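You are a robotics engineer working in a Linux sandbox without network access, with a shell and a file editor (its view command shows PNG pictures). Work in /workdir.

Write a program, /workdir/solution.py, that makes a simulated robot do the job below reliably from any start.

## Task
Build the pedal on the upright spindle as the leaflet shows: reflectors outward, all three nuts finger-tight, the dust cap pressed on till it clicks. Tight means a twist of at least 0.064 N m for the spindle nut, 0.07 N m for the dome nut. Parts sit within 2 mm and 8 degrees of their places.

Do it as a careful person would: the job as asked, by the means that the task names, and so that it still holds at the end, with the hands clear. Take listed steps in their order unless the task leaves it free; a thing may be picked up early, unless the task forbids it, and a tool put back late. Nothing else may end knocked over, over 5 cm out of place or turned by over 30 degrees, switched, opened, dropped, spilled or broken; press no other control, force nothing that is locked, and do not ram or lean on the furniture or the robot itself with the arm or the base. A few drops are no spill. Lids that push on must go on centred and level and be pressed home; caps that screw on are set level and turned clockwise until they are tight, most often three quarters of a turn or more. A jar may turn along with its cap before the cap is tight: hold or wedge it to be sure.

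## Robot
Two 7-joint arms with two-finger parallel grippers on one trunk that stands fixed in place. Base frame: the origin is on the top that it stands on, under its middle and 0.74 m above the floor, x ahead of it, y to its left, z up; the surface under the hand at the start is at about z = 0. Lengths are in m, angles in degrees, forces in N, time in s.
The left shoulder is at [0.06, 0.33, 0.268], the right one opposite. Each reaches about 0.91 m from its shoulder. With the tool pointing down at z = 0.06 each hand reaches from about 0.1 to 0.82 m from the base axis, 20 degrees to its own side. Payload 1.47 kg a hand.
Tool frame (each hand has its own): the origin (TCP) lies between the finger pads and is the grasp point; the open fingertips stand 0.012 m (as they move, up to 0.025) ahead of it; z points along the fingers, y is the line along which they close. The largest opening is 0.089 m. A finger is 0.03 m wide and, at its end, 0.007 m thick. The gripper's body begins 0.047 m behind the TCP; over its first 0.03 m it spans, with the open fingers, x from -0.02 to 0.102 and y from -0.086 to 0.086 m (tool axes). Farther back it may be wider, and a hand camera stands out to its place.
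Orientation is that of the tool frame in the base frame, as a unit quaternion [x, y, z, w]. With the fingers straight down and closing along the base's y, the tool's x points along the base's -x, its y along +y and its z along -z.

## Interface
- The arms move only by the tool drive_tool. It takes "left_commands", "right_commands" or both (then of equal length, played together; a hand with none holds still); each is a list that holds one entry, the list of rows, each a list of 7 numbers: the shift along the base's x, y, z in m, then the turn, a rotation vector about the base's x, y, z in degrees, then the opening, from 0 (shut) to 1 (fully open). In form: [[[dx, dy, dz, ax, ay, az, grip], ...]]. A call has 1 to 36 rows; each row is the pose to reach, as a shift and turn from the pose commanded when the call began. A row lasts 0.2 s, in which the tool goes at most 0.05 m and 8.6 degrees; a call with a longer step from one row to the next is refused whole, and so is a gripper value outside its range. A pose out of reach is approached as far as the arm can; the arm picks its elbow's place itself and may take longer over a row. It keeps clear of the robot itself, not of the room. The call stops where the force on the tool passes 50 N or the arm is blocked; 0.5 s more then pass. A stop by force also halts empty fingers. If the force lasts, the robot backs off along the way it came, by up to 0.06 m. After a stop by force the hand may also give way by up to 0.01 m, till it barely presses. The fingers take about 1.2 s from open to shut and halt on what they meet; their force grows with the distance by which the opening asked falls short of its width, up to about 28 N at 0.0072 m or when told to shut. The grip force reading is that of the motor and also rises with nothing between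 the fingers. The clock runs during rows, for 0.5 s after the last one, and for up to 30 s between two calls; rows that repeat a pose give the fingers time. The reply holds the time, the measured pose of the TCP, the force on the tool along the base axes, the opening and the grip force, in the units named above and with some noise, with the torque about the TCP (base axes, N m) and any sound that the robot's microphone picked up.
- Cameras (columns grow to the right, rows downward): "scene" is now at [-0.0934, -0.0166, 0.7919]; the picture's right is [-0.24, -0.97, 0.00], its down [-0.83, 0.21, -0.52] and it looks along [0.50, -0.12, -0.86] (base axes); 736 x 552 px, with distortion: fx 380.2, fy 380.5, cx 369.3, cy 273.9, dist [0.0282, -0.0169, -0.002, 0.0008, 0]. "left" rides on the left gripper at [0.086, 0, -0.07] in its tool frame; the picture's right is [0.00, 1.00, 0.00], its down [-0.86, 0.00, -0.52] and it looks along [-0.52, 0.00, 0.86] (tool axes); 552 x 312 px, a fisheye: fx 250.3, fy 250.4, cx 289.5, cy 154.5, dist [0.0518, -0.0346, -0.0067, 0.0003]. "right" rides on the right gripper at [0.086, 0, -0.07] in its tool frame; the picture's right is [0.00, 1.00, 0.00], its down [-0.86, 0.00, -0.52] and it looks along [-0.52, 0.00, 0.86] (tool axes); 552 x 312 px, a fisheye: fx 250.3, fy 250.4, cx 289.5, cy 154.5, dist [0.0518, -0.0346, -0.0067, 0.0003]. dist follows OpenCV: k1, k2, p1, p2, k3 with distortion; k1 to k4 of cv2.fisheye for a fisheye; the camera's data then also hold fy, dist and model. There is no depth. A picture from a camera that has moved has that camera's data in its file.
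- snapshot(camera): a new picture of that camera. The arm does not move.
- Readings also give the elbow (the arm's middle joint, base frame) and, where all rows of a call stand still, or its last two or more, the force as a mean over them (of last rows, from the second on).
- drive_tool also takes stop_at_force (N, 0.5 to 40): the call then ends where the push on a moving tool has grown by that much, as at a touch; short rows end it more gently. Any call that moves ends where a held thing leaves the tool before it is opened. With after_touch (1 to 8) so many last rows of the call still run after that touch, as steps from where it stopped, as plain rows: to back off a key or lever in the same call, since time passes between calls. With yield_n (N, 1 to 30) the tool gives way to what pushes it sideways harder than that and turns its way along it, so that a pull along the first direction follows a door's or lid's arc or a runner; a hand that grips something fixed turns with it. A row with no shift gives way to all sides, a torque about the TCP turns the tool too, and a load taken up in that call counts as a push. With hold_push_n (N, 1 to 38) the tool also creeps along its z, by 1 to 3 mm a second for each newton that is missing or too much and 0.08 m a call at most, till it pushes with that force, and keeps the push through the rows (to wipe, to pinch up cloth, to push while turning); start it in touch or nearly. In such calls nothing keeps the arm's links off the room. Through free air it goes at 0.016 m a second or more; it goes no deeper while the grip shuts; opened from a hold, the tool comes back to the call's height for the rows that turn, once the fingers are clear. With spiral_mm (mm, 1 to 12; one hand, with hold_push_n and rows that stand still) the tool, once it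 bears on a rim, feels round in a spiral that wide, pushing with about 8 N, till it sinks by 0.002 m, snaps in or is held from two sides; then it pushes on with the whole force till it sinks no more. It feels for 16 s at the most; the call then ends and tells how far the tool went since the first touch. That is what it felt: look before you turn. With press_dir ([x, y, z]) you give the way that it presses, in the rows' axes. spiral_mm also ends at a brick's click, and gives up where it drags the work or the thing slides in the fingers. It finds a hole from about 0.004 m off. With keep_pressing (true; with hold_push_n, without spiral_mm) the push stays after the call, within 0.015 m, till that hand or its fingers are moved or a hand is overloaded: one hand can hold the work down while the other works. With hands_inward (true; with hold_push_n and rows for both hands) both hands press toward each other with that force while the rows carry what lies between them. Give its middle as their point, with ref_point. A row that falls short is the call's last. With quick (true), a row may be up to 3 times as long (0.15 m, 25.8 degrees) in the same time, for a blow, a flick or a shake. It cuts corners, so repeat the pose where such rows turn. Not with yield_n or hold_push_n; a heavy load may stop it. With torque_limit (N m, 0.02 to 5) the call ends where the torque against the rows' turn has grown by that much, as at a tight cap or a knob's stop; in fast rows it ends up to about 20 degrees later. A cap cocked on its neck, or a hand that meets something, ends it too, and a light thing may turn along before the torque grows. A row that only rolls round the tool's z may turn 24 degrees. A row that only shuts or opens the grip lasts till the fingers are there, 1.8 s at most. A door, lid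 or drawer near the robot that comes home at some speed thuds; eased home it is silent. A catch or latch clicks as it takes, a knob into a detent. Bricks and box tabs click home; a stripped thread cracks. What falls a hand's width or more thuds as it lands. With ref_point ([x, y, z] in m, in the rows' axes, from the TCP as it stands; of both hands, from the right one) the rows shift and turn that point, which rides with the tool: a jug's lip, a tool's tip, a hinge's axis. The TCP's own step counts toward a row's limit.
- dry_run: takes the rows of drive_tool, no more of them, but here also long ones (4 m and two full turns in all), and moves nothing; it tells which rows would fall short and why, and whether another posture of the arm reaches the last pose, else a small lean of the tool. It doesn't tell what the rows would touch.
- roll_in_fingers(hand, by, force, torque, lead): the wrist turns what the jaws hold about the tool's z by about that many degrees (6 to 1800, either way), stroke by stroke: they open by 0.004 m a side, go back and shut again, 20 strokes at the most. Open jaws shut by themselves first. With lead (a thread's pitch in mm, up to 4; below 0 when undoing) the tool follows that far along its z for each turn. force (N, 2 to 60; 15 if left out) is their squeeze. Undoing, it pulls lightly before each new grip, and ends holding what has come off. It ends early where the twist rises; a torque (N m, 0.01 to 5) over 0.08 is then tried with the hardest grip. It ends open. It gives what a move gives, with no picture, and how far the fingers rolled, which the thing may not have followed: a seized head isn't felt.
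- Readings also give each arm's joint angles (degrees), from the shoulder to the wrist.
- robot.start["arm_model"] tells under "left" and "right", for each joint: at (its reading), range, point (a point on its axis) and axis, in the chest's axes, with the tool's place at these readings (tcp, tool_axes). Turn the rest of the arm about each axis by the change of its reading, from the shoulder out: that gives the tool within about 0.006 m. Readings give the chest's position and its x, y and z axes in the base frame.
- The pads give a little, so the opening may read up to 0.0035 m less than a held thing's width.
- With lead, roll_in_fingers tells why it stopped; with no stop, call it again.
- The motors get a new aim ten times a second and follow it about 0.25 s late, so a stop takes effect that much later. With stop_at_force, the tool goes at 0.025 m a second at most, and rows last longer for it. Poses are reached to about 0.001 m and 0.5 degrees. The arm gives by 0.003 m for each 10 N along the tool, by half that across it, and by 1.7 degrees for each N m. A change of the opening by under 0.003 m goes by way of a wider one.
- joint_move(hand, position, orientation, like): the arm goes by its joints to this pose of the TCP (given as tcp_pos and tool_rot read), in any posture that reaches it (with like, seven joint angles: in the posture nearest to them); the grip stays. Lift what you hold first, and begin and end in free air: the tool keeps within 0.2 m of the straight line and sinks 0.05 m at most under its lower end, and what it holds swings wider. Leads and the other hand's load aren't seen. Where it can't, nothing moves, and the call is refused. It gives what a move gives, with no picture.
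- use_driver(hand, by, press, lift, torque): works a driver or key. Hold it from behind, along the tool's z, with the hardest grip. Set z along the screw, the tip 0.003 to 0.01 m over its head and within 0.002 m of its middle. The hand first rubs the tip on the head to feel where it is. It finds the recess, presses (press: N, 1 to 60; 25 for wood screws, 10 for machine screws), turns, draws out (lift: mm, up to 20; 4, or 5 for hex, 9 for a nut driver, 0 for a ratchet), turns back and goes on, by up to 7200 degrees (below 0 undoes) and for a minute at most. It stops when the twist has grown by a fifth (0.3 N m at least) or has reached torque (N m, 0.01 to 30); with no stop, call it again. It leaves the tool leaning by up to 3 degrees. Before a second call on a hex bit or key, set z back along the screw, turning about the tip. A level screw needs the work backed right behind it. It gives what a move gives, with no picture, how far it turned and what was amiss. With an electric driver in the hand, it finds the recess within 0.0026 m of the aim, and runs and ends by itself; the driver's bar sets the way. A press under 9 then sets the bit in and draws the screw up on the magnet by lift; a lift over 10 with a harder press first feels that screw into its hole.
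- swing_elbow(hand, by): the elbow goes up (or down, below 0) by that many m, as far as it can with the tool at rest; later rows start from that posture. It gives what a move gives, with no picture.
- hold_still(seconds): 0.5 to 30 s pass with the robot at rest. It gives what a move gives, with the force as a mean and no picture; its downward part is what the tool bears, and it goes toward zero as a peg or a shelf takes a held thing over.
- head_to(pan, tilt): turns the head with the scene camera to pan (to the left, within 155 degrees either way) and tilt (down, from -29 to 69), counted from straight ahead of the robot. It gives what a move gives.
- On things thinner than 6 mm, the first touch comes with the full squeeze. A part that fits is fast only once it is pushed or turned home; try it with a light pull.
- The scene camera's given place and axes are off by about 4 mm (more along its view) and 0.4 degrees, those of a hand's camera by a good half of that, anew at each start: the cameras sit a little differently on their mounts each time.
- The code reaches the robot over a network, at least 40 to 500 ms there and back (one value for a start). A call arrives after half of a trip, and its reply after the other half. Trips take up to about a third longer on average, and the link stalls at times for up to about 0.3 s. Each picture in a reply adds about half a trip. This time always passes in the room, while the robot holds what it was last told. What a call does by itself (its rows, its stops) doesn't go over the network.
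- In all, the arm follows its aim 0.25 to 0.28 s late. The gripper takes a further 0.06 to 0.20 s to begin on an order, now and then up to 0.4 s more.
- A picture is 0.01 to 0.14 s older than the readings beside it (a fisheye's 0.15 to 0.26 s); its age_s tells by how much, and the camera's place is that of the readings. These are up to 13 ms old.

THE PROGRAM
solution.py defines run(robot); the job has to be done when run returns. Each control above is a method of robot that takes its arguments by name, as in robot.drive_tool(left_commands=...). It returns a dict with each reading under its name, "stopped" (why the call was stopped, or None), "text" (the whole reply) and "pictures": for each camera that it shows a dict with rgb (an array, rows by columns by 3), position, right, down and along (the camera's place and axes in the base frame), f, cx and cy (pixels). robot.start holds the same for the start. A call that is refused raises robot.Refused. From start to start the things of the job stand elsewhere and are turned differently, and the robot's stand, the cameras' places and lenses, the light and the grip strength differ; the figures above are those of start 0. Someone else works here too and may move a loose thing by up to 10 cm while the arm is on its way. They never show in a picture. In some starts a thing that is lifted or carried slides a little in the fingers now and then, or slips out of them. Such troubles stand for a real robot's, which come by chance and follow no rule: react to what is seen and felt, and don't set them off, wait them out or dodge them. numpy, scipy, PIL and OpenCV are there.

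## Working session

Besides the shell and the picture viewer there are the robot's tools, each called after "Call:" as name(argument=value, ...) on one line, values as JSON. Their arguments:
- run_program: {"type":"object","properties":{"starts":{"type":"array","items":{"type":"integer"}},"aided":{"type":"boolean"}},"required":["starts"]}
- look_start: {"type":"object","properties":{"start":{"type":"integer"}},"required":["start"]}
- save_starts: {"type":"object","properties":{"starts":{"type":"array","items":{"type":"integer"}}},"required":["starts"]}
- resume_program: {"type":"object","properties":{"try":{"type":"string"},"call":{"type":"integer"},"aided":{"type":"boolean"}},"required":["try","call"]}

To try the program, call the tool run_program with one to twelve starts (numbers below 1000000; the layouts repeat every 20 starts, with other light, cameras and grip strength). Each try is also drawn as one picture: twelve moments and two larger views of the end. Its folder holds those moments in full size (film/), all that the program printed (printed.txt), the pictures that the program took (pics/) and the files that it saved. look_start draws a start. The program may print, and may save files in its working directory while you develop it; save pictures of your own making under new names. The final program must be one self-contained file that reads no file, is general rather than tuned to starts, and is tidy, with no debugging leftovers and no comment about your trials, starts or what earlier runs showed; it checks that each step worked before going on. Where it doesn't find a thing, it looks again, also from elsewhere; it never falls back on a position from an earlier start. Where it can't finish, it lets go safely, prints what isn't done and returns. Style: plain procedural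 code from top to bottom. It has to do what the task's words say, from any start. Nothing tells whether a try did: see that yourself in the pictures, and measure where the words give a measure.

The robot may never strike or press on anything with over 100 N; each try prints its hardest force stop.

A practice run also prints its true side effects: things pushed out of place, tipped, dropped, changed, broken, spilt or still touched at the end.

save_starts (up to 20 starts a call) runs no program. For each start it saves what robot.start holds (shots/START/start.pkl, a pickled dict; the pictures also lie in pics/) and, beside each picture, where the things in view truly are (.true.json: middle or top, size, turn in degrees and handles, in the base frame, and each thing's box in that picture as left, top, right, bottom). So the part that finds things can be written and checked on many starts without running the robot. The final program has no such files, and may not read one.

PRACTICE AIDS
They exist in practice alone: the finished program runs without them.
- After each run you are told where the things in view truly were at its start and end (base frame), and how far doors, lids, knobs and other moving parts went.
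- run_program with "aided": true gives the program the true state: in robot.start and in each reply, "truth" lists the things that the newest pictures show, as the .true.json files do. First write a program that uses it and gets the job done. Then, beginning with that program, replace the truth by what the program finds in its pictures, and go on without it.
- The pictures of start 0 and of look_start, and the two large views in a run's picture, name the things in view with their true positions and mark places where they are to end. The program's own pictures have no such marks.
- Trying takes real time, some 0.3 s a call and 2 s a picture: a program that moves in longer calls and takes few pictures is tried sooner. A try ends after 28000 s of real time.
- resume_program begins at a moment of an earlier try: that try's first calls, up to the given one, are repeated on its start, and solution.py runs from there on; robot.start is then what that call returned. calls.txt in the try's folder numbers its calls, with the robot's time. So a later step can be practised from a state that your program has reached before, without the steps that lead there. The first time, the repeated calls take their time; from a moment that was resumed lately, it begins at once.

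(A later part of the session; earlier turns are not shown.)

View /workdir/pics/t38.png

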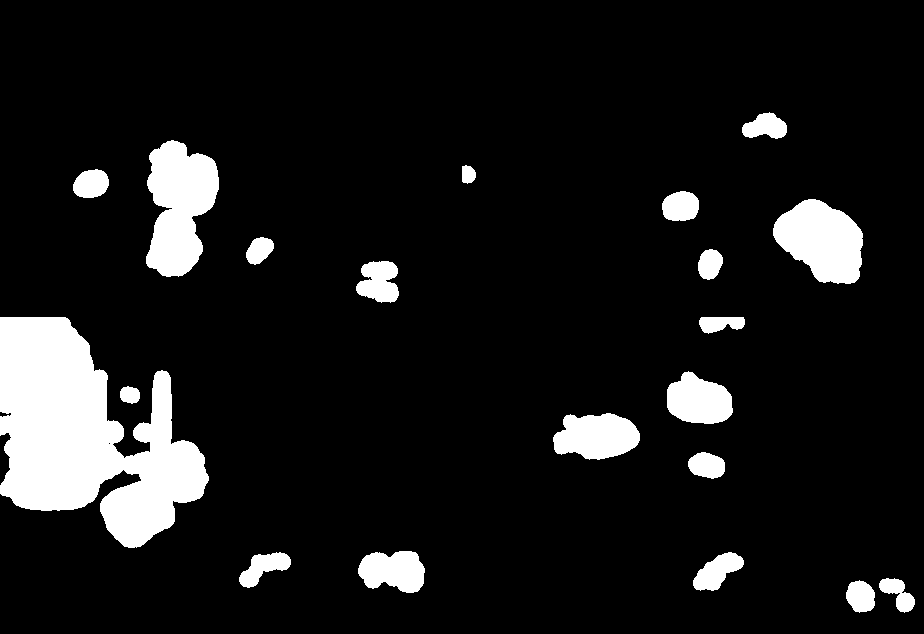

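```bash
cd /workdir; wc -l src/*.py; cat src/a_motion.py src/b_camera.py
```

```text
  248 src/a_motion.py
  154 src/b_camera.py
  202 src/c_shapes.py
  390 src/d_find.py
  276 src/e_room.py
  296 src/f_hand.py
  491 src/g_build.py
 2057 total
"""Builds the block pedal on its spindle with the right hand and that hand's camera.

Lengths are in mm and angles in degrees; they are converted where the robot is called.
A pose is a 4 x 4 matrix in the base frame.
"""
from functools import lru_cache
from itertools import islice, product
from types import SimpleNamespace

import cv2
import numpy as np
from scipy import ndimage
from scipy.spatial import ConvexHull
from scipy.spatial.transform import Rotation

FULL_OPENING = 89.0
ROW_SHIFT, ROW_TURN, ROW_ROLL, MAX_ROWS = 45.0, 8.3, 22.0, 36
UP = np.array([0.0, 0.0, 1.0])

FELL_SHORT = "the hand fell short"

# aim and opening are what the hand was last told; held is the part that it carries.
arm = SimpleNamespace(robot=None, reading=None, aim=None, opening=FULL_OPENING, base=None, held=None, heard="")


class Trouble(Exception):
    """A step did not work."""


class Dropped(Trouble):
    """The held part has left the fingers."""


class Missing(Trouble):
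    """A thing is nowhere to be seen."""


# ---------------------------------------------------------------- poses

def shift(x=0.0, y=0.0, z=0.0):
    pose = np.eye(4)
    pose[:3, 3] = x, y, z
    return pose


def turn(x=0.0, y=0.0, z=0.0):
    """The pose of a rotation vector."""
    pose = np.eye(4)
    pose[:3, :3] = Rotation.from_rotvec([x, y, z], degrees=True).as_matrix()
    return pose


def apply(pose, points):
    return np.asarray(points, float) @ pose[:3, :3].T + pose[:3, 3]


def inverse(pose):
    return np.linalg.inv(pose)


def wrap(angle, period=360.0):
    return (angle + period / 2) % period - period / 2


def bearing(vector):
    return np.degrees(np.arctan2(vector[1], vector[0]))


def heading(angle):
    return np.array([np.cos(np.radians(angle)), np.sin(np.radians(angle)), 0.0])


def turn_between(start, end):
    return Rotation.from_matrix(end[:3, :3] @ start[:3, :3].T).as_rotvec(degrees=True)


def hand_pose(point, yaw, lean=0.0):
    """Fingers down with the camera looking along yaw; a lean points the fingers against that way."""
    return shift(*point) @ turn(z=yaw) @ turn(y=180 + lean)


def hand_yaw(pose):
    return bearing(pose[:3, 1]) - 90


def hand_lean(pose):
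    return np.degrees(np.arctan2(-pose[:3, 2] @ heading(hand_yaw(pose)), -pose[2, 2]))


def about(point, move):
    """The move made about a point instead of the origin."""
    return shift(*point) @ move @ shift(*-np.asarray(point, float))


# ---------------------------------------------------------------- moving the hand

def ask(control, **arguments):
    """Calls one of the robot's controls and notes what the microphone heard."""
    try:
        reply = getattr(arm.robot, control)(**arguments)
    except arm.robot.Refused as why:
        raise Trouble(f"the robot refused a call ({why})") from why
    arm.heard += reply.get("heard") or ""
    return reply


def measured(hand="right"):
    pose = shift(*np.array(arm.reading[hand + "_tcp_pos"]) * 1000)
    pose[:3, :3] = Rotation.from_quat(arm.reading[hand + "_tool_rot"]).as_matrix()
    return pose


def gap():
    return arm.reading["right_opening"] * 1000


def between(start, end, step=ROW_SHIFT, angle=ROW_TURN):
    """Poses along the straight way from start to end."""
    way, spin = end[:3, 3] - start[:3, 3], turn_between(start, end)
    count = int(max(1, np.ceil(np.linalg.norm(way) / step), np.ceil(np.linalg.norm(spin) / angle)))
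    poses = []
    for part in np.arange(1, count + 1) / count:
        pose = turn(*spin * part) @ start
        pose[:3, 3] = start[:3, 3] + way * part
        poses.append(pose)
    return poses


def rows_for(start, poses, openings):
    return [[*map(float, (pose[:3, 3] - start[:3, 3]) / 1000), *map(float, turn_between(start, pose)),
             float(np.clip(opening / FULL_OPENING, 0, 1))] for pose, opening in zip(poses, openings)]


def check_grip():
    part = arm.held
    if part and (gap() < max(part.gap - 2.5, 0.4 * part.gap) or "left the tool" in (arm.reading["stopped"] or "")):
        arm.held = None
        raise Dropped(f"the {part.kind.name} slipped out of the fingers")


def nearest_on(path, pose):
    """The pose, moved onto the nearest point of a path of poses."""
    points = np.array([step[:3, 3] for step in path])
    ways = np.diff(points, axis=0)
    parts = (((pose[:3, 3] - points[:-1]) * ways).sum(1) / ((ways ** 2).sum(1) + 1e-9)).clip(0, 1)
    misses = points[:-1] + ways * parts[:, None] - pose[:3, 3]
    miss = min(misses, key=np.linalg.norm)
    return shift(*miss) @ pose if np.linalg.norm(miss) < 2.5 else pose


def drive(poses, openings=None, **options):
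    """Plays the poses, one a row; returns why it stopped, or None."""
    openings = [arm.opening] * len(poses) if openings is None else openings
    first = 0
    while first < len(poses):
        last = first + 1
        while (last < min(len(poses), first + MAX_ROWS)
               and np.linalg.norm(turn_between(arm.aim, poses[last])) < 170):
            last += 1
        path = [arm.aim] + poses[first:last]
        rows = rows_for(arm.aim, path[1:], openings[first:last])
        arm.reading = ask("drive_tool", right_commands=[rows], **options)
        arm.aim, arm.opening, first = path[-1], openings[last - 1], last
        now, stop = measured(), arm.reading["stopped"]
        miss = now[:3, 3] - arm.aim[:3, 3]
        if "hold_push_n" in options:
            arm.aim = shift(z=miss[2]) @ arm.aim if not stop else now
        elif stop:
            arm.aim = nearest_on(path, now)
        elif np.linalg.norm(miss) > 6 or np.linalg.norm(turn_between(now, arm.aim)) > 3:
            arm.aim, stop = now, FELL_SHORT
        elif not options and np.linalg.norm((path[-1] - path[0])[:3, 3]) > 5:
            # The joints move in small steps, so a small miss tells only a little about where the aim truly is.
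            trust = np.where(np.abs(miss) > 1.8, 0.8, 0.2)
            arm.aim = shift(*trust * miss) @ turn(*0.3 * turn_between(arm.aim, now)) @ arm.aim
        check_grip()
        if stop:
            return stop
    return None


def go(pose, step=ROW_SHIFT, **options):
    """Straight to the pose, through what should be free air."""
    stop = drive(between(arm.aim, pose, step), **options)
    if stop:
        raise Trouble(stop)


def rise(height, step=ROW_SHIFT):
    go(shift(z=height) @ arm.aim, step)


def set_opening(opening):
    return drive([arm.aim], [opening])


def settle(goal, point, tolerance):
    """Goes to the goal and nudges the aim until a point of the tool frame is truly over or under its place there."""
    go(goal, 20)
    for _ in range(12):
        miss = (apply(goal, point) - apply(measured(), point)) * [1, 1, 0]
        if np.linalg.norm(miss) < tolerance:
            break
        go(shift(*0.7 * miss) @ arm.aim)


def feel_down(depth, force=4.0, step=4.0):
    """Lowers the hand by at most that depth; tells whether it touched something."""
    return drive(between(arm.aim, shift(z=-depth) @ arm.aim, step), stop_at_force=force) is not None


def press(force, rows):
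    """Pushes down with that force, as far as it goes."""
    drive([arm.aim] * rows, hold_push_n=force, press_dir=[0, 0, -1])


def ease_off(height):
    """Rises after a push, which leaves the aim deeper than the hand."""
    drive(between(arm.aim, shift(z=height) @ arm.aim, 10))


def wrist_roll_at(pose):
    """The last joint's reading to be expected there, within half a turn of its middle."""
    now = measured()
    swing = wrap(bearing(pose[:3, 3] - arm.base) - bearing(now[:3, 3] - arm.base))
    return wrap(arm.reading["right_joint angles"][6] + swing - hand_yaw(pose) + hand_yaw(now))


def way_across(start, end, other_way=False):
    """Poses from start to end that keep off the arm's own base and within the wrist's range.

    Near the ends of that range, the wrist may get there by turning the other way round.
    """
    ends = [pose[:3, 3] - arm.base for pose in (start, end)]
    swing = wrap(bearing(ends[1]) - bearing(ends[0]))
    roll = wrist_roll_at(end)
    spin = swing - roll + wrist_roll_at(start) + other_way * np.copysign(360, roll)
    leans = hand_lean(start), hand_lean(end)
    radii = [np.hypot(*point[:2]) for point in ends]
    length = np.linalg.norm([np.radians(swing) * max(radii), radii[1] - radii[0], ends[1][2] - ends[0][2]])
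    count = int(max(1, np.ceil(length / 40), np.ceil(np.hypot(spin, leans[1] - leans[0]) / 8)))
    poses = []
    for part in np.arange(1, count) / count:
        point = heading(bearing(ends[0]) + swing * part) * (radii[0] + (radii[1] - radii[0]) * part)
        point[2] = ends[0][2] + (ends[1][2] - ends[0][2]) * part
        poses.append(hand_pose(arm.base + point, hand_yaw(start) + spin * part,
                               leans[0] + (leans[1] - leans[0]) * part))
    return poses + between(poses[-1] if poses else start, end)


# ---------------------------------------------------------------- the hand's shape

def tip_length(opening):
    """How far the fingertips stand ahead of the TCP."""
    return 25.0 - 13.0 * (max(opening - 12.0, 0.0) / 77.0) ** 2.2


def hand_boxes(opening):
    """Boxes (x range, y range, z range) round the fingers, knuckles, body, camera and wrist, in the tool frame."""
    half, tip = opening / 2, tip_length(opening)
    boxes = []
    for side in (-1, 1):
        boxes += [((-16, 16), (side * half, side * (half + 7)), (tip - 40, tip)),
                  ((-8, 8), (side * half, side * (half + 14)), (tip - 40, tip - 13)),
                  ((-18, 18), (side * half, side * (half + 26)), (tip - 52, tip - 34)),
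                  ((-18, 18), (side * half, side * (half * 0.65 + 58)), (-60, tip - 52))]
    return boxes + [((-21, 38), (-52, 52), (-77, -47)), ((-38, 38), (-52, 52), (-150, -77)),
                    ((38, 102), (-22, 22), (-110, -55)), ((-62, -38), (-30, 30), (-130, -85)),
                    ((-55, 55), (-55, 55), (-300, -150))]


def box_points(box, step):
    """Points on a box's faces."""
    axes = [np.linspace(low, high, int(abs(high - low) / step) + 2) for low, high in box]
    points = np.stack(np.meshgrid(*axes), -1).reshape(-1, 3)
    return points[np.isclose(points[..., None], box).any((1, 2))]


@lru_cache
def hand_points(opening):
    """Points all over the hand; those behind the fingers stand out a little, to be safe."""
    boxes = hand_boxes(opening)
    fingers = [box_points(box, 4) for box in boxes if box[2][1] > -5]
    return np.vstack(fingers + [box_points(box, 8) + 4 * UP for box in boxes if box[2][1] <= -5])


# ---------------------------------------------------------------- the hand's camera

# mount and offset correct the camera's given place, in its own frame and in the base frame.
camera = SimpleNamespace(mount=np.eye(4), offset=np.zeros(3), table_colour=None)


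def make_view(picture, tool, opening):
    """A picture with its camera's place as given, and the pose and opening of the hand that took it."""
    pose = shift(*np.array(picture["position"]) * 1000 - camera.offset)
    axes = np.array([picture["right"], picture["down"], picture["along"]]).T
    pose[:3, :3] = Rotation.from_matrix(axes).as_matrix()
    rgb = picture["rgb"].astype(np.float32)
    view = SimpleNamespace(rgb=rgb, pose=pose, tool=tool, opening=opening, dist=picture["dist"],
                           focal=np.array([picture["f"], picture["fy"]]),
                           centre=np.array([picture["cx"], picture["cy"]]))
    develop(view)
    return view


def develop(view):
    view.open_sight = open_sight(view)
    view.colour = colour_against_table(view)
    view.light = light_and_tint(view)
    view.grain = edge_directions(view)


def look():
    """A view from where the hand is, once it has come to rest."""
    drive([arm.aim])
    return make_view(ask("snapshot", camera="right")["pictures"]["right"], measured(), gap())


def eye(view):
    return (view.pose @ camera.mount)[:3, 3]


def project(view, points):
    """Where points of the base frame appear in the fisheye picture."""
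    pose = view.pose @ camera.mount
    local = (points - pose[:3, 3]) @ pose[:3, :3]
    off_axis = np.maximum(np.hypot(local[..., 0], local[..., 1]), 1e-9)
    angle = np.minimum(np.arctan2(off_axis, local[..., 2]), 1.3)
    k, square = view.dist, angle * angle
    radius = angle * (1 + square * (k[0] + square * (k[1] + square * (k[2] + square * k[3]))))
    return local[..., :2] * (radius / off_axis)[..., None] * view.focal + view.centre


def sample(image, pixels, method=cv2.INTER_LINEAR):
    """The image's values at an array of pixels of any shape; zero outside of it."""
    count = pixels.size // 2
    padded = np.zeros((count // 256 + 1, 256, 2), np.float32)
    padded.reshape(-1, 2)[:count] = pixels.reshape(-1, 2)
    values = cv2.remap(image, padded, None, method).reshape(-1, *image.shape[2:])
    return values[:count].reshape(*pixels.shape[:-1], *image.shape[2:])


def open_sight(view):
    """1 for the pixels that show the room, 0 for the lens's rim and the fingers."""
    mask = np.zeros(view.rgb.shape[:2], np.uint8)
    cv2.circle(mask, tuple(map(int, view.centre)), int(view.focal[0] * 1.06), 1, -1)
    mask[:2] = mask[-2:] = mask[:, :2] = mask[:, -2:] = 0
    fingers = np.zeros_like(mask)
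    for box in hand_boxes(view.opening)[:8]:
        outline = cv2.convexHull(np.round(project(view, apply(view.tool, box_points(box, 12)))).astype(np.int32))
        cv2.fillConvexPoly(fingers, outline, 1)
    margin = 3 if camera.mount[:3, 3].any() else 17
    return (mask * (1 - cv2.dilate(fingers, np.ones((margin, margin), np.uint8)))).astype(np.float32)


def colour_against_table(view):
    """Lightness, warmth and greenness of each pixel, as logarithms that are zero on the bare table."""
    red, green, blue = np.log(cv2.GaussianBlur(view.rgb, (0, 0), 0.6) + 4).transpose(2, 0, 1)
    colour = np.stack([green, red - blue, green - (red + blue) / 2], -1)
    lit = colour[(view.open_sight > 0) & (green > 4.3)]
    if camera.table_colour is None:
        return colour
    table = lit[np.abs(lit[:, 1] - camera.table_colour[1]) < 0.05]
    lightness = np.median(table[:, 0]) if len(table) > 5000 else camera.table_colour[0]
    return colour - np.float32([lightness, *camera.table_colour[1:]])


def learn_table_colour(views):
    """The commonest colour at table height is the table's."""
    spots = plane((100, -600), (450, 100), 5, 0)
    seen = np.vstack([sample(view.colour, project(view, spots))[sample(view.open_sight, project(view, spots)) > 0.99]
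                      for view in views])
    counts, edges = np.histogram(seen[:, 1], np.arange(-0.5, 1.5, 0.02))
    commonest = edges[np.argmax(ndimage.gaussian_filter1d(counts, 1))] + 0.01
    camera.table_colour = np.median(seen[np.abs(seen[:, 1] - commonest) < 0.05], axis=0)
    for view in views:
        develop(view)


def light_and_tint(view):
    """Linear brightness, and two tints that are zero on the table whether it is lit or shaded."""
    red, green, blue = ((view.rgb / 150) ** 2.2).transpose(2, 0, 1)
    warmth = 0.25 if camera.table_colour is None else camera.table_colour[1]
    red, blue = red * np.exp(-1.1 * warmth), blue * np.exp(1.1 * warmth)
    channels = [(red + 2 * green + blue) / 4, 1.3 * (red - blue), green - (red + blue) / 2]
    return cv2.GaussianBlur(np.stack(channels, -1).astype(np.float32), (0, 0), 0.5)


def edge_directions(view):
    """The direction of the edge at each pixel as a doubled angle, of length 1 on a clear edge."""
    smooth = cv2.GaussianBlur(view.light, (0, 0), 0.6)
    gain = 68 / (smooth[..., :1] + 0.02) ** 0.55
    across, down = (cv2.Sobel(smooth, cv2.CV_32F, *order) / 8 * gain for order in ((1, 0), (0, 1)))
    doubled = np.stack([(across ** 2 - down ** 2).sum(-1), (2 * across * down).sum(-1)], -1)
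    strength = (across ** 2 + down ** 2).sum(-1, keepdims=True)
    rivals = cv2.GaussianBlur(strength, (0, 0), 1.5)[..., None]
    return 1.5 * doubled / (strength + rivals + 12) * view.open_sight[..., None]


def plane(low, high, step, z):
    xs, ys = np.arange(low[0], high[0], step), np.arange(low[1], high[1], step)
    return np.stack(np.broadcast_arrays(xs[:, None], ys[None, :], float(z)), -1)
```

```bash
cd /workdir; cat src/c_shapes.py src/d_find.py
```

```text
# ---------------------------------------------------------------- shapes

def ring(diameter, z, x=0.0, y=0.0, corners=32):
    angles = np.arange(corners) * 2 * np.pi / corners
    return np.c_[x + diameter / 2 * np.cos(angles), y + diameter / 2 * np.sin(angles), np.full(corners, z)]


def cylinder(diameter, foot, top, x=0.0, y=0.0, corners=32):
    return np.vstack([ring(diameter, foot, x, y, corners), ring(diameter, top, x, y, corners)])


def hexagon(across_flats, foot, top, x=0.0, y=0.0):
    """A hexagonal prism with two flats facing along y."""
    return cylinder(across_flats / np.cos(np.pi / 6), foot, top, x, y, 6)


def block(length, width, foot, top, x=0.0, y=0.0, chamfer=0.0):
    corners = [(length / 2 - chamfer, width / 2), (length / 2, width / 2 - chamfer)]
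    return np.array([(x + i * a, y + j * b, z) for a, b in corners for i in (-1, 1) for j in (-1, 1)
                     for z in (foot, top)])


def edge_samples(start, end, normal, other_normal, spacing):
    """Rows of point, direction and the normals of the two faces that meet along the edge."""
    length = np.linalg.norm(end - start)
    count = max(1, round(length / spacing))
    return [(start + (end - start) * (k + 0.5) / count, (end - start) / length, normal, other_normal)
            for k in range(count)]


def make_shape(pieces, marks=(), spacing=2.5):
    """A shape from convex pieces, each given by its corners, and closed lines drawn on upper (+1) or lower (-1) faces."""
    hulls = [ConvexHull(piece) for piece in pieces]
    solids = [np.unique(np.round(hull.equations, 5), axis=0) for hull in hulls]
    edges = []
    for hull, solid in zip(hulls, solids):
        own = []
        for face, neighbours in enumerate(hull.neighbors):
            for other in neighbours[neighbours > face]:
                normals = hull.equations[[face, other], :3]
                if normals[0] @ normals[1] < 0.9999:
                    ends = hull.points[np.intersect1d(hull.simplices[face], hull.simplices[other])]
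                    own += edge_samples(*ends, *normals, spacing)
        own = np.array(own)
        edges.append(own[distance_to([other for other in solids if other is not solid], own[:, 0]) > 0.05])
    for line, facing in marks:
        edges += [np.array(edge_samples(start, end, facing * UP, facing * UP, spacing))
                  for start, end in zip(line, np.roll(line, -1, 0))]
    return SimpleNamespace(edges=np.vstack(edges), solids=solids, corners=np.vstack(pieces))


def distance_to(solids, points):
    """How far the points are outside the nearest solid (at least; below zero inside of it)."""
    nearest = np.full(len(points), 1e3)
    for planes in solids:
        nearest = np.minimum(nearest, (points @ planes[:, :3].T + planes[:, 3]).max(1))
    return nearest


def solids_at(shape, pose):
    return [planes @ inverse(pose) for planes in shape.solids]


def joined(things):
    """One shape from pairs of shape and pose."""
    edges = [shape.edges @ pose[:3, :3].T + np.outer([1, 0, 0, 0], pose[:3, 3]) for shape, pose in things]
    return SimpleNamespace(edges=np.vstack(edges), solids=[planes for thing in things for planes in solids_at(*thing)],
                           corners=np.vstack([apply(pose, shape.corners) for shape, pose in things]))


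def hidden_by(solids, points, eye_point):
    hidden = np.zeros(len(points), bool)
    for planes in solids:
        outside = points @ planes[:, :3].T + planes[:, 3] + 0.15
        rate = (eye_point - points) @ planes[:, :3].T + 1e-9
        crossing = -outside / rate
        hidden |= np.where(rate > 0, crossing, 1.0).min(1) > np.where(rate < 0, crossing, 0.0).max(1).clip(0)
    return hidden


ROD_RADIUS, SPINDLE_TOP, BOARD_TOP, STAND_TOP = 29.0, 131.0, 10.0, 6.0
SLOT = np.array([(12, 6.5), (10.3, 6.5), (10.3, 8.3), (6.6, 8.3), (6.6, -8.3), (10.3, -8.3), (10.3, -6.5), (12, -6.5)])

STAND_FITTINGS = ([block(29.7, 37.3, STAND_TOP, 22.3), cylinder(7.8, 22.3, SPINDLE_TOP - 1, corners=24), cylinder(17.8, 33, 36.2)]
                  + [hexagon(9.7, STAND_TOP, 10.3, x, y) for x in (-25, 25) for y in (-35, 35)])
STAND = make_shape([block(70, 90, 0, STAND_TOP)] + STAND_FITTINGS, spacing=4)
STAND_DETAIL = make_shape(STAND_FITTINGS, spacing=2)
STAND_DETAIL.edges = STAND_DETAIL.edges[STAND_DETAIL.edges[:, 0, 2] > 9.9]
LEAFLET = make_shape([np.array([(x, y, z) for x, z in ((0, 0), (134, 265), (193, 0)) for y in (-210, 210)], float)],
                     spacing=8)
LEAFLET.edges = LEAFLET.edges[LEAFLET.edges[:, 0, 0] < 0.506 * LEAFLET.edges[:, 0, 2] + 1]
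LARGE_BEARING = make_shape([cylinder(22, 0, 6)], [(ring(d, z), side) for d in (10, 13.4, 18.8)
                                                  for z, side in ((6, 1), (0, -1))])
SMALL_BEARING = make_shape([cylinder(16, 0, 5, corners=24)], [(ring(8.2, z, corners=20), side)
                                                              for z, side in ((5, 1), (0, -1))])
WASHER = make_shape([cylinder(15, 0, 1.8, corners=24)], [(ring(8.4, z, corners=20), side)
                                                         for z, side in ((1.8, 1), (0, -1))])
SPINDLE_NUT = make_shape([hexagon(13, 0, 6.5)], [(ring(8.4, z, corners=20), side)
                                                 for z, side in ((6.5, 1), (0, -1))], spacing=1.5)
BARREL = make_shape([block(86, 29, 8, 10.5, chamfer=1.5), cylinder(21, 10.5, 83.5), cylinder(26, 0, 8)]
                    + [cylinder(5, 10.5, 81.5, x, corners=16) for x in (-ROD_RADIUS, ROD_RADIUS)],
                    [(ring(16.5, 83.5), 1)], spacing=3.5)
TREAD = make_shape([block(18.6, 24, 0, 62, -2.7), block(5.4, 3.7, 0, 62, 9.3, 10.15), block(5.4, 3.7, 0, 62, 9.3, -10.15),
                    block(1.7, 1.8, 0, 62, 11.15, 7.4), block(1.7, 1.8, 0, 62, 11.15, -7.4)],
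                   [(ring(6, z, corners=12), side) for z, side in ((62, 1), (0, -1))])
TREAD_END = SimpleNamespace(edges=TREAD.edges[TREAD.edges[:, 0, 2] > 61.9], solids=TREAD.solids)
REFLECTOR = make_shape([block(3, 16, 0, 61)])
END_PLATE = make_shape([block(86, 29, 0, 2.5, chamfer=1.5)],
                       [(line, side) for z, side in ((2.5, 1), (0, -1))
                        for line in (ring(22, z), ring(5.9, z, -ROD_RADIUS, corners=12), ring(5.9, z, ROD_RADIUS, corners=12))],
                       spacing=3.5)
DOME_NUT = make_shape([hexagon(11, 0, 8.5), np.vstack([ring(10.4 * np.cos(a), 8.5 + 4.7 * np.sin(a), corners=16)
                                                       for a in (0, 0.45, 0.9, 1.35)])],
                      [(ring(5, 0, corners=10), -1)], spacing=1.8)
DUST_CAP = make_shape([np.vstack([cylinder(25, 0, 18), ring(14, 19.5)])], [(ring(21, 0), -1)])
PEG = make_shape([cylinder(12, 0, 27, corners=8)])
REFLECTOR_HOLDER = make_shape([block(10, 24, 0, 19)])


# ---------------------------------------------------------------- fitting shapes to pictures

def seen_edges(view, shape, pose, blockers=()):
    """The shape's edge samples that the view can show: their numbers, pixels, normals and whether on the outline."""
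    camera_point = apply(inverse(pose), eye(view))
    points, along, first, second = shape.edges.transpose(1, 0, 2)
    facing = [((camera_point - points) * normal).sum(1) > 0 for normal in (first, second)]
    bend = (first * second).sum(1)
    outline = facing[0] != facing[1]
    numbers = np.flatnonzero(outline | (facing[0] & facing[1] & ((bend < 0.6) | (bend > 0.99995))))
    numbers = numbers[~hidden_by(shape.solids, points[numbers], camera_point)]
    placed = apply(pose, points[numbers])
    pixels = project(view, placed)
    way = project(view, apply(pose, points[numbers] + 0.1 * along[numbers])) - pixels
    normals = way[:, ::-1] * [1, -1] / (np.linalg.norm(way, axis=1, keepdims=True) + 1e-9)
    keep = (sample(view.open_sight, pixels) > 0.99) & ~hidden_by(blockers, placed, eye(view))
    return numbers[keep], pixels[keep], normals[keep], outline[numbers[keep]]


def nearest_edges(view, pixels, normals, reach):
    """How far along each normal the clearest edge within reach lies, and its contrast."""
    steps = np.arange(-reach - 1, reach + 1.01, 0.25)
    lines = pixels[:, None] + normals[:, None] * steps[:, None]
    beside = 0.8 * normals[:, None, ::-1] * [1, -1]
    profile = sum(sample(view.light, lines + k * beside, cv2.INTER_CUBIC) for k in (-1, 0, 1)) / 3
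    gain = 68 / (np.abs(profile[..., 0]).mean(1, keepdims=True) + 0.02) ** 0.55
    slope, steps = np.linalg.norm(profile[:, 4:] - profile[:, :-4], axis=2) * gain, steps[3:-3]
    before, here, after = slope[:, :-2], slope[:, 1:-1], slope[:, 2:]
    peaks = here * (here >= before) * (here >= after)
    best = np.arange(len(pixels)), (peaks * np.exp(-(steps / reach) ** 2)).argmax(1)
    bend = np.minimum(before[best] - 2 * here[best] + after[best], -1e-6)
    return steps[best[1]] + 0.125 * np.clip((before[best] - after[best]) / bend, -2, 2), peaks[best]


def fit(views, shape, placed, spreads, reaches=(4, 2.5, 1.5, 1.2), blockers=()):
    """The pose placed(*values) whose edges meet the pictures' edges; spreads tell how far values may be from zero."""
    values = np.zeros(len(spreads))
    for reach in reaches:
        pose, found = placed(*values), []
        for view in views:
            numbers, pixels, normals, outline = seen_edges(view, shape, pose, blockers)
            if len(numbers) > 3:
                offsets, contrast = nearest_edges(view, pixels, normals, reach)
                weights = np.sqrt(np.clip(contrast - 2.5, 0, 20) / 20) * np.where(outline, 1.0, 0.6)
                found.append((view, shape.edges[numbers, 0], pixels + normals * offsets[:, None], normals * weights[:, None]))
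        if not found:
            break

        def misses(trial):
            pose = placed(*trial)
            return np.concatenate([((project(view, apply(pose, points)) - targets) * normals).sum(1)
                                   for view, points, targets, normals in found])

        now = misses(values)
        slopes = np.array([(misses(values + 0.01 * unit) - now) / 0.01 for unit in np.eye(len(values))]).T
        prior, change = (0.5 / np.array(spreads)) ** 2, np.zeros(len(values))
        for _ in range(15):
            trusted = slopes.T / (1 + ((now + slopes @ change) / max(0.3, reach / 5)) ** 2)
            change = -np.linalg.solve(trusted @ slopes + np.diag(prior), trusted @ now + prior * values)
        values = values + change
    return placed(*values)


def edge_match(views, shape, pose, moves=np.zeros((1, 3)), blockers=()):
    """How well the pictures' edges follow the shape's, from about 0 to 1, with the pose shifted by each of the moves."""
    total, count = np.zeros(len(moves)), 8.0
    for view in views:
        numbers, pixels, normals, outline = seen_edges(view, shape, pose, blockers)
        if len(numbers) > 3:
            points = apply(pose, shape.edges[numbers, 0])
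            weights = np.where(outline, 1.0, 0.5)
            doubled = np.c_[normals[:, 0] ** 2 - normals[:, 1] ** 2, 2 * normals[:, 0] * normals[:, 1]]
            if np.abs(moves).max() < 6:
                slopes = project(view, points + np.eye(3)[:, None]) - pixels
                moved = np.float32(moves) @ np.float32(slopes).reshape(3, -1) + np.float32(pixels).ravel()
            else:
                moved = project(view, points + moves[:, None])
            grain = sample(view.grain, moved.reshape(-1, 2)).reshape(len(moves), -1)
            total += grain @ np.float32(doubled * weights[:, None]).ravel()
            count += weights.sum()
    return total / count


# ---------------------------------------------------------------- the parts

# A tone is what sets a part off from the wood, as weights of lightness, warmth and greenness, and the
# lowest and highest that these three can be on the part.
BLACK = (-1.6, 0, 0), (-2.0, -0.3, -0.03), (-0.3, 0.05, 0.03)
GUNMETAL = (-1.6, 0, 0), (-1.0, -0.2, -0.03), (-0.3, 0.3, 0.03)
STEEL = (0, -6, 0), (-0.45, -0.3, -0.035), (0.5, 0.1, 0.02)
RED_SEAL = (0, 0, -12), (-0.5, -0.1, -0.13), (0.2, 0.3, -0.03)
BRASS = (0, 0, 9), (-0.4, 0.2, 0.04), (0.3, 0.7, 0.2)
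AMBER = (0, 2.2, 0), (-0.7, 0.4, -0.03), (0.2, 1.6, 0.2)


def hold(height, depth, width, yaws, offsets=(0,), leans=(0,), ahead=0.0, tip=0.0, fuss=0.3):
    """Ways to grip a resting part: the point of it at height and ahead lies that deep between the pads and off
    their middle by an offset.

    tip is the change of lean that stands a fallen part up; fuss is the cost of each degree off the first lean.
    """
    return SimpleNamespace(height=height, depth=depth, width=width, yaws=yaws, offsets=offsets, leans=leans,
                           ahead=ahead, tip=tip, fuss=fuss)


def any_hold(height, depth, width, yaws):
    return hold(height, depth, width, yaws, (0, -7, 7, -12, 12), (0, -15, 15, -30, 30, 45), fuss=0.07)


def rest(pose, height, footprint, period, holds, spare_holds=(), holder=None):
    """One way for a part to rest: its pose on the ground, and the height and size of the section that is looked for.

    period is the turn after which it looks the same (0 if round). holds are for fitting it or standing it up,
    spare_holds only for moving it to a free place. holder is the height of its foot on its own holder.
    """
    spare_holds = [*spare_holds, any_hold(holds[0].height, holds[0].depth, holds[0].width, holds[0].yaws)]
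    return SimpleNamespace(pose=pose, height=height, footprint=footprint, period=period, holds=holds,
                           spare_holds=spare_holds, holder=holder)


def lying(length, height, roll=0.0, slope=0.0):
    """On its side, with its top toward x."""
    return shift(z=height) @ turn(y=90 + slope) @ shift(z=-length / 2) @ turn(z=roll)


def on_edge(thickness, height, width, roll=0.0):
    """A ring or nut that stands on its rim."""
    return rest(lying(thickness, height / 2, roll), height / 2, (10, 10), 180,
                [hold(height / 2, 4, width, ACROSS, (-11,), tip=42)])


def kind(name, shape, tone, usual_match, rests, count=1):
    return SimpleNamespace(name=name, shape=shape, tone=tone, usual_match=usual_match, rests=rests, count=count)


UPRIGHT = np.eye(4)
ALL_ROUND, ON_FLATS, ACROSS, ALONG = range(0, 360, 15), range(0, 360, 60), (0, 180), (90, 270)
SLIGHT_LEANS = (0, -12, 12)
KINDS = {entry.name: entry for entry in [
    kind("end plate", END_PLATE, STEEL, 0.8, [
        rest(UPRIGHT, 2.5, (86, 29), 180, [hold(2.5, 4.7, 29, ACROSS)], holder=18)]),
    kind("barrel", BARREL, STEEL, 0.55, [
        rest(UPRIGHT, 10.5, (86, 29), 180, [hold(68, 17, 21, ACROSS)]),
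        rest(lying(83.5, 12.7, 90, 3.1), 19, (83, 21), 360,
             [hold(12, 7, 63, (0,), (-8,), (50, 45, 55), ahead=12, tip=-93.1),
              hold(12, 7, 63, (180,), (8,), (-38,), ahead=-12, tip=93.1)])]),
    kind("tread", TREAD, BLACK, 0.55, [
        rest(UPRIGHT, 45, (24, 24), 360, [hold(52, 11, 24, ACROSS)], [any_hold(52, 11, 24, ALONG)]),
        rest(lying(62, 12), 14, (62, 24), 180, [hold(15, 10, 24, ACROSS, (-3,), (50, 45, 55), ahead=18, tip=-90)],
< truncated lines 271-300 >
...e,
                       clutter=None, first_views=None)


# ---------------------------------------------------------------- finding things

MAP_STEP = 2.0
MAP_LEVELS = np.array([3, 9, 19, 26, 50])


def leaflet_solids():
    return [planes for pose in room.leaflets for planes in solids_at(LEAFLET, pose)]


def colour_map(views, low, high, z, step=MAP_STEP):
    """The colour that the views agree on at each spot of a level plane, and the number of views that see the spot.

    The tints are the middle ones; the lightness is one of the lightest, so that tall dark things don't smear.
    """
    spots = np.float32(plane(low, high, step, z))
    coarse = spots[::4, ::4]
    colours, seen = [], []
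    for view in views:
        pixels = project(view, spots)
        blocked = hidden_by(leaflet_solids(), coarse.reshape(-1, 3), eye(view)).reshape(coarse.shape[:2])
        blocked = np.kron(blocked, np.ones((4, 4), bool))[:spots.shape[0], :spots.shape[1]]
        seen.append((sample(view.open_sight, pixels) > 0.99) & ~blocked)
        colours.append(np.where(seen[-1][..., None], sample(view.colour, pixels), np.inf))
    count = np.sum(seen, 0)
    ranks = np.round((count[..., None] - 1).clip(0) * [0.85, 0.5, 0.5]).astype(int)
    agreed = np.take_along_axis(np.sort(colours, 0), ranks[None], 0)[0]
    return np.where(count[..., None] > 0, agreed, 0).astype(np.float32), count


def is_wood(colour):
    return (colour[..., 0] > -0.6) & (colour[..., 1] > -0.05) & (colour[..., 1] < 0.45) & (np.abs(colour[..., 2]) < 0.04)


def is_blue(colour):
    return colour[..., 1] < -0.35


def mean_over(image, mask):
    return cv2.filter2D(image, -1, np.float32(mask / mask.sum()))


def turned_axes(reach, step, angle):
    """Coordinates along and across a direction, on a square of cells."""
    x, y = np.mgrid[-int(reach / step):int(reach / step) + 1, -int(reach / step):int(reach / step) + 1] * step
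    cosine, sine, _ = heading(angle)
    return x * cosine + y * sine, y * cosine - x * sine


def peaks(responses, spacing, least, most):
    """The best responses of a stack that lie apart: the value, cell and layer of each."""
    best, found = np.max(responses, 0), []
    while len(found) < most and best.max() > least:
        cell = np.array(np.unravel_index(best.argmax(), best.shape))
        found.append((best.max(), cell, np.argmax([layer[tuple(cell)] for layer in responses])))
        best[tuple(map(slice, (cell - spacing).clip(0), cell + spacing + 1))] = 0
    return found


def likely_spots(colour, usable, tone, footprint, most):
    """Places and turns at which a rectangle has the tone and stands out on all sides from the wood or the stand."""
    length, width = footprint
    weights, lowest, highest = map(np.float32, tone)
    colour = np.where(is_blue(colour)[..., None], np.float32(0), colour)
    strength = np.maximum(colour @ weights, 0.3 * colour @ weights)
    in_tone = np.exp(-np.maximum(lowest - colour, colour - highest).clip(0) @ np.float32([5, 12, 60]))
    ground = np.float32(is_wood(colour))
    turns = np.arange(0, 180, 10) if length != width else [0]
    responses = []
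    for angle in turns:
        along, across = turned_axes(np.hypot(length, width) / 2 + 9, MAP_STEP, angle)
        beyond_end, beyond_side = np.abs(along) - length / 2, np.abs(across) - width / 2
        outside = np.maximum(beyond_end, beyond_side)
        band = (outside > 2) & (outside < 8)
        sides = [band & (beyond_end >= beyond_side) & (along * sign > 0) for sign in (-1, 1)]
        sides += [band & (beyond_end < beyond_side) & (across * sign > 0) for sign in (-1, 1)]
        around = [mean_over(strength, side) for side in sides]
        contrast = mean_over(strength, outside < 0) - (np.max(around, 0) + np.mean(around, 0)) / 2
        responses.append(np.tanh(2 * contrast) * mean_over(in_tone, outside < 0) * (0.15 + mean_over(ground, band)) * usable)
    return [(score, cell * MAP_STEP, turns[layer])
            for score, cell, layer in peaks(responses, max(4, int(0.7 * width / MAP_STEP)), 0.08, most)]


def nearest_views(views, point, count):
    """The nearest views that have the point in open sight."""
    point = np.array([point], float)
    showing = [view for view in views if sample(view.open_sight, project(view, point))[0] > 0.99
               and not hidden_by(leaflet_solids(), point, eye(view))[0]]
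    return sorted(showing, key=lambda view: np.linalg.norm(eye(view) - point))[:count]


def level_moves(reach, step):
    return plane((-reach, -reach), (reach + 0.1, reach + 0.1), step, 0).reshape(-1, 3)


def best_match(views, shape, poses, moves, blockers=()):
    scores = [edge_match(views, shape, pose, moves, blockers) for pose in poses]
    which, move = np.unravel_index(np.argmax(scores), np.shape(scores))
    return scores[which][move], shift(*moves[move]) @ poses[which]


def find_stand(views, low, high):
    """The blue plate with a spindle on it, or None."""
    colour, count = colour_map(views, low, high, STAND_TOP)
    blue = np.float32(is_blue(colour) & (count > 1))
    turns = np.arange(-90, 90, 5)
    responses = []
    for angle in turns:
        along, across = turned_axes(70, MAP_STEP, angle)
        outside = np.maximum(np.abs(along) - 35, np.abs(across) - 45)
        responses.append(mean_over(blue, outside < 0) - mean_over(blue, (outside > 0) & (outside < 8)))
    found = []
    for _, cell, layer in peaks(responses, 25, 0.3, 3):
        spot = shift(*(low + cell * MAP_STEP))
        found.append(best_match(nearest_views(views, spot[:3, 3], 8), STAND,
                                [spot @ turn(z=turns[layer] + more) for more in (-8, -4, 0, 4, 8)], level_moves(12, 1.5)))
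    score, pose = max(found, key=lambda entry: entry[0], default=(0, None))
    return pose if score > 0.13 else None


def move_camera(views, error):
    camera.offset = camera.offset + error
    for view in views:
        view.pose = shift(*-error) @ view.pose


def calibrate(views, stand):
    """Fits the errors of the camera's given place along with the stand, whose heights are known; returns its pose."""
    terms = np.vstack([np.c_[np.eye(3)[:, :2], view.tool[:3, :3]] for view in views])
    steady = np.linalg.lstsq(terms, np.concatenate([(view.pose - view.tool)[:3, 3] for view in views]), None)[0]
    move_camera(views, np.array([*steady[:2], 0]))
    for shape, reaches in ((STAND, (6, 4, 3, 2)), (STAND_DETAIL, (2, 1.5, 1.2))):
        mount, before = camera.mount, stand

        def placed(x, y, z, yaw, *error):
            camera.mount = mount @ shift(*error[:3]) @ turn(*error[3:])
            return shift(x, y, z) @ before @ turn(z=yaw)

        stand = fit(views, shape, placed, [9, 9, 1, 5, 4, 4, 4, 0.5, 0.5, 0.5], reaches)
    move_camera(views, UP * stand[2, 3])
    for view in views:
        develop(view)
    return shift(z=-stand[2, 3]) @ stand


def find_leaflets(views, low, high):
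    """The leaning cards, by the long straight edge where their paper meets the table."""
    step = 4.0
    colour, count = colour_map(views, low, high, 0, step)
    paper = np.float32(np.where(count > 0, (colour[..., 1] < -0.05) & (colour[..., 0] > -0.4), 0.4))
    turns = np.arange(-30, 31, 2)
    responses = []
    for angle in turns:
        behind, along = turned_axes(240, step, angle)
        within, beside = np.abs(along) < 210, (np.abs(along) > 210) & (np.abs(along) < 234)
        responses.append(mean_over(paper, within & (behind > 0) & (behind < 16))
                         - mean_over(paper, within & (behind < 0) & (behind > -16))
                         - 0.3 * mean_over(paper, beside & (behind > 0) & (behind < 16)))
    poses = []
    for _, cell, layer in peaks(responses, np.array([40, 75]), 0.35, 5):
        rough = shift(*(low + cell * step)) @ turn(z=turns[layer])
        _, rough = best_match(views, LEAFLET, [rough], plane((-4, -60), (5, 61), 2, 0).reshape(-1, 3) @ rough[:3, :3].T)
        poses.append(fit(views, LEAFLET, lambda x, y, yaw: rough @ shift(x, y) @ turn(z=yaw), [20, 20, 5], (6, 4, 2)))
    return [pose for pose in poses if edge_match(views, LEAFLET, pose)[0] > 0.4]


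def refit(views, shape, pose, blockers=(), reaches=(2.5, 1.5, 1.2), rise=0.01, lean=0.01):
    """The pose slid and turned on its ground to fit the pictures best; rise and lean tell how far it may do these."""
    middle = apply(pose, shape.corners.mean(0))
    return fit(views, shape, lambda x, y, z, *spin: shift(x, y, z) @ about(middle, turn(*spin)) @ pose,
               [5, 5, rise, lean, lean, 15], reaches, blockers)


def height_of(sort):
    return sort.shape.corners[:, 2].max()


def middle_of(part):
    return apply(part.pose, (part.kind.shape.corners.min(0) + part.kind.shape.corners.max(0)) / 2)


def grounds_at(spot, way):
    """The heights on which a part may rest there."""
    on_stand = np.all(np.abs(apply(inverse(room.stand), [*spot, 0])[:2]) < (42, 52))
    return ([STAND_TOP, 0.0] if on_stand else [0.0, BOARD_TOP]) + ([way.holder] if way.holder else [])


def right_way_round(views, shape, pose, way, blockers=()):
    """The quarter turn of the pose that fits best; a tread's is told by the slot in its upper end."""
    flips = [pose @ inverse(way.pose) @ turn(z=yaw) @ way.pose for yaw in (0, 90, 180, 270)]
    best = best_match(views, TREAD_END if shape is TREAD else shape, flips, level_moves(1.2, 0.6), blockers)[1]
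    return refit(views, shape, best, blockers, (1.5, 1.2))


def examine(views, sort, way, spot, angle, reach=5):
    """The part of that sort, resting that way, that fits best near the spot; a long one lies near the angle."""
    views = nearest_views(views, [*spot, (way.holder or 0) + way.height], 7)
    turns = np.arange(0, np.clip(way.period, 1, 180), 15)
    if way.footprint[0] > 50:
        turns = np.add.outer(np.arange(0, way.period, 180), angle + np.array([-8, 0, 8])).ravel()
    rough = [best_match(views, sort.shape, [shift(*spot, ground) @ turn(z=yaw) @ way.pose for yaw in turns],
                        level_moves(reach, reach / 4)) for ground in grounds_at(spot, way)]
    least = max(0.2 * sort.usual_match, 0.6 * max(match for match, _ in rough))
    poses = [refit(views, sort.shape, pose) for match, pose in rough if match > least] or [rough[0][1]]
    match, pose = best_match(views, sort.shape, poses, np.zeros((1, 3)))
    if way.period == 360 and match > least:
        pose = right_way_round(views, sort.shape, pose, way)
    return SimpleNamespace(kind=sort, rest=way, pose=pose, match=edge_match(views, sort.shape, pose)[0] / sort.usual_match)


def let_lean(views, part):
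    """Tilts the part's pose if it fits clearly better so, as it does where the part rests on an edge."""
    shape, middle = part.kind.shape, middle_of(part)
    steep = 10 if np.ptp(shape.corners, axis=0).max() > 50 else 25
    tilts = [np.zeros(3)] + [heading(way) * steep * share for way in range(0, 360, 45) for share in (0.5, 1)]
    moves = np.vstack([level_moves(4, 1) + UP * z for z in (-4, -2, 0, 2, 4, 5.5)])
    rough = best_match(views, shape, [about(middle, turn(*tilt)) @ part.pose for tilt in tilts], moves)[1]
    pose = refit(views, shape, rough, rise=3, lean=6)
    match = edge_match(views, shape, pose)[0] / part.kind.usual_match
    if match > 1.2 * part.match and np.hypot(*turn_between(part.pose, pose)[:2]) > steep / 4:
        part.pose, part.match = pose, match


def changes_between(views, earlier, low, high):
    """Marks the spots of an area round which the views differ from earlier ones taken from the same places."""
    spots = np.float32(plane(low, high, MAP_STEP, STAND_TOP))
    total, count = 0.0, 0.1
    for pair in zip(views, earlier):
        pixels = [project(view, spots) for view in pair]
        now, before = (sample(cv2.GaussianBlur(view.colour, (0, 0), 1), at) for view, at in zip(pair, pixels))
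        seen = np.prod([sample(view.open_sight, at) for view, at in zip(pair, pixels)], 0) > 0.99
        total, count = total + seen * np.minimum(np.abs(now - before) @ np.float32([1, 2, 5]), 0.4), count + seen
    return widened(np.float32(total / count > 0.2), 14)


def proposals(views, sort, way, low, high, maps, within):
    """Where parts may rest that way within an area, the likeliest first; maps keeps the area's colour maps."""
    spots = []
    grounds = (0, STAND_TOP, BOARD_TOP, way.holder or 0)
    for level in {MAP_LEVELS[np.abs(MAP_LEVELS - ground - way.height).argmin()] for ground in grounds}:
        if level not in maps:
            maps[level] = colour_map(views, low, high, level)
        colour, count = maps[level]
        spots += [(tone, low + spot, angle)
                  for tone, spot, angle in likely_spots(colour, (count > 1) * within, sort.tone, way.footprint, 12)]
    return sorted(spots, key=lambda entry: -entry[0])[:8 + 8 * sort.count]


def is_taken(point, parts):
    """Whether the point lies on one of the parts, on the stand's fittings or on what is built."""
    things = [(part.kind.shape, part.pose) for part in parts] + [(STAND_DETAIL, room.stand)] + built_things()
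    return distance_to([planes for thing in things for planes in solids_at(*thing)], np.array([point]))[0] < 3.5


def is_false(part):
    """Whether a find is some other known thing, or one that has been mistaken for such a part before."""
    section = apply(part.pose @ inverse(part.rest.pose), UP * part.rest.height)
    return (is_taken(middle_of(part), room.parts) or is_taken(section, room.parts)
            or any(other.kind is part.kind and other.rest is part.rest and other.match < 0.8
                   and np.linalg.norm(middle_of(other) - middle_of(part)) < 5 for other in room.mistakes))


def built_things():
    return [(part.kind.shape, room.pedal @ part.seat) for part in room.built]


def count_missing(sort):
    return max(0, sort.count - sum(part.kind is sort for part in room.parts + room.built))


def find_parts(views, low, high, sorts, within=1):
    """Adds the missing parts of these sorts that the views show within an area, or its marked spots, to the room's list."""
    maps = {}
    for sort in sorts:
        missing = count_missing(sort)
        found, sure = [], []
        for way in sort.rests:
            for tone, spot, angle in proposals(views, sort, way, low, high, maps, within) if len(sure) < missing else ():
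                if len(sure) >= missing and tone < 0.9 * min(part.tone for part in sure):
                    break
                if not is_taken([*spot, (way.holder or 0) + way.height], room.parts + sure):
                    part = examine(views, sort, way, spot, angle)
                    part.tone = tone
                    found.append(part)
                    sure += [part] if part.match > 0.8 and not is_false(part) else []
        for part in sorted(found, key=lambda part: -part.match * part.tone):
            if missing and part.match > 0.5 and not is_false(part):
                room.parts.append(part)
                missing -= 1
```

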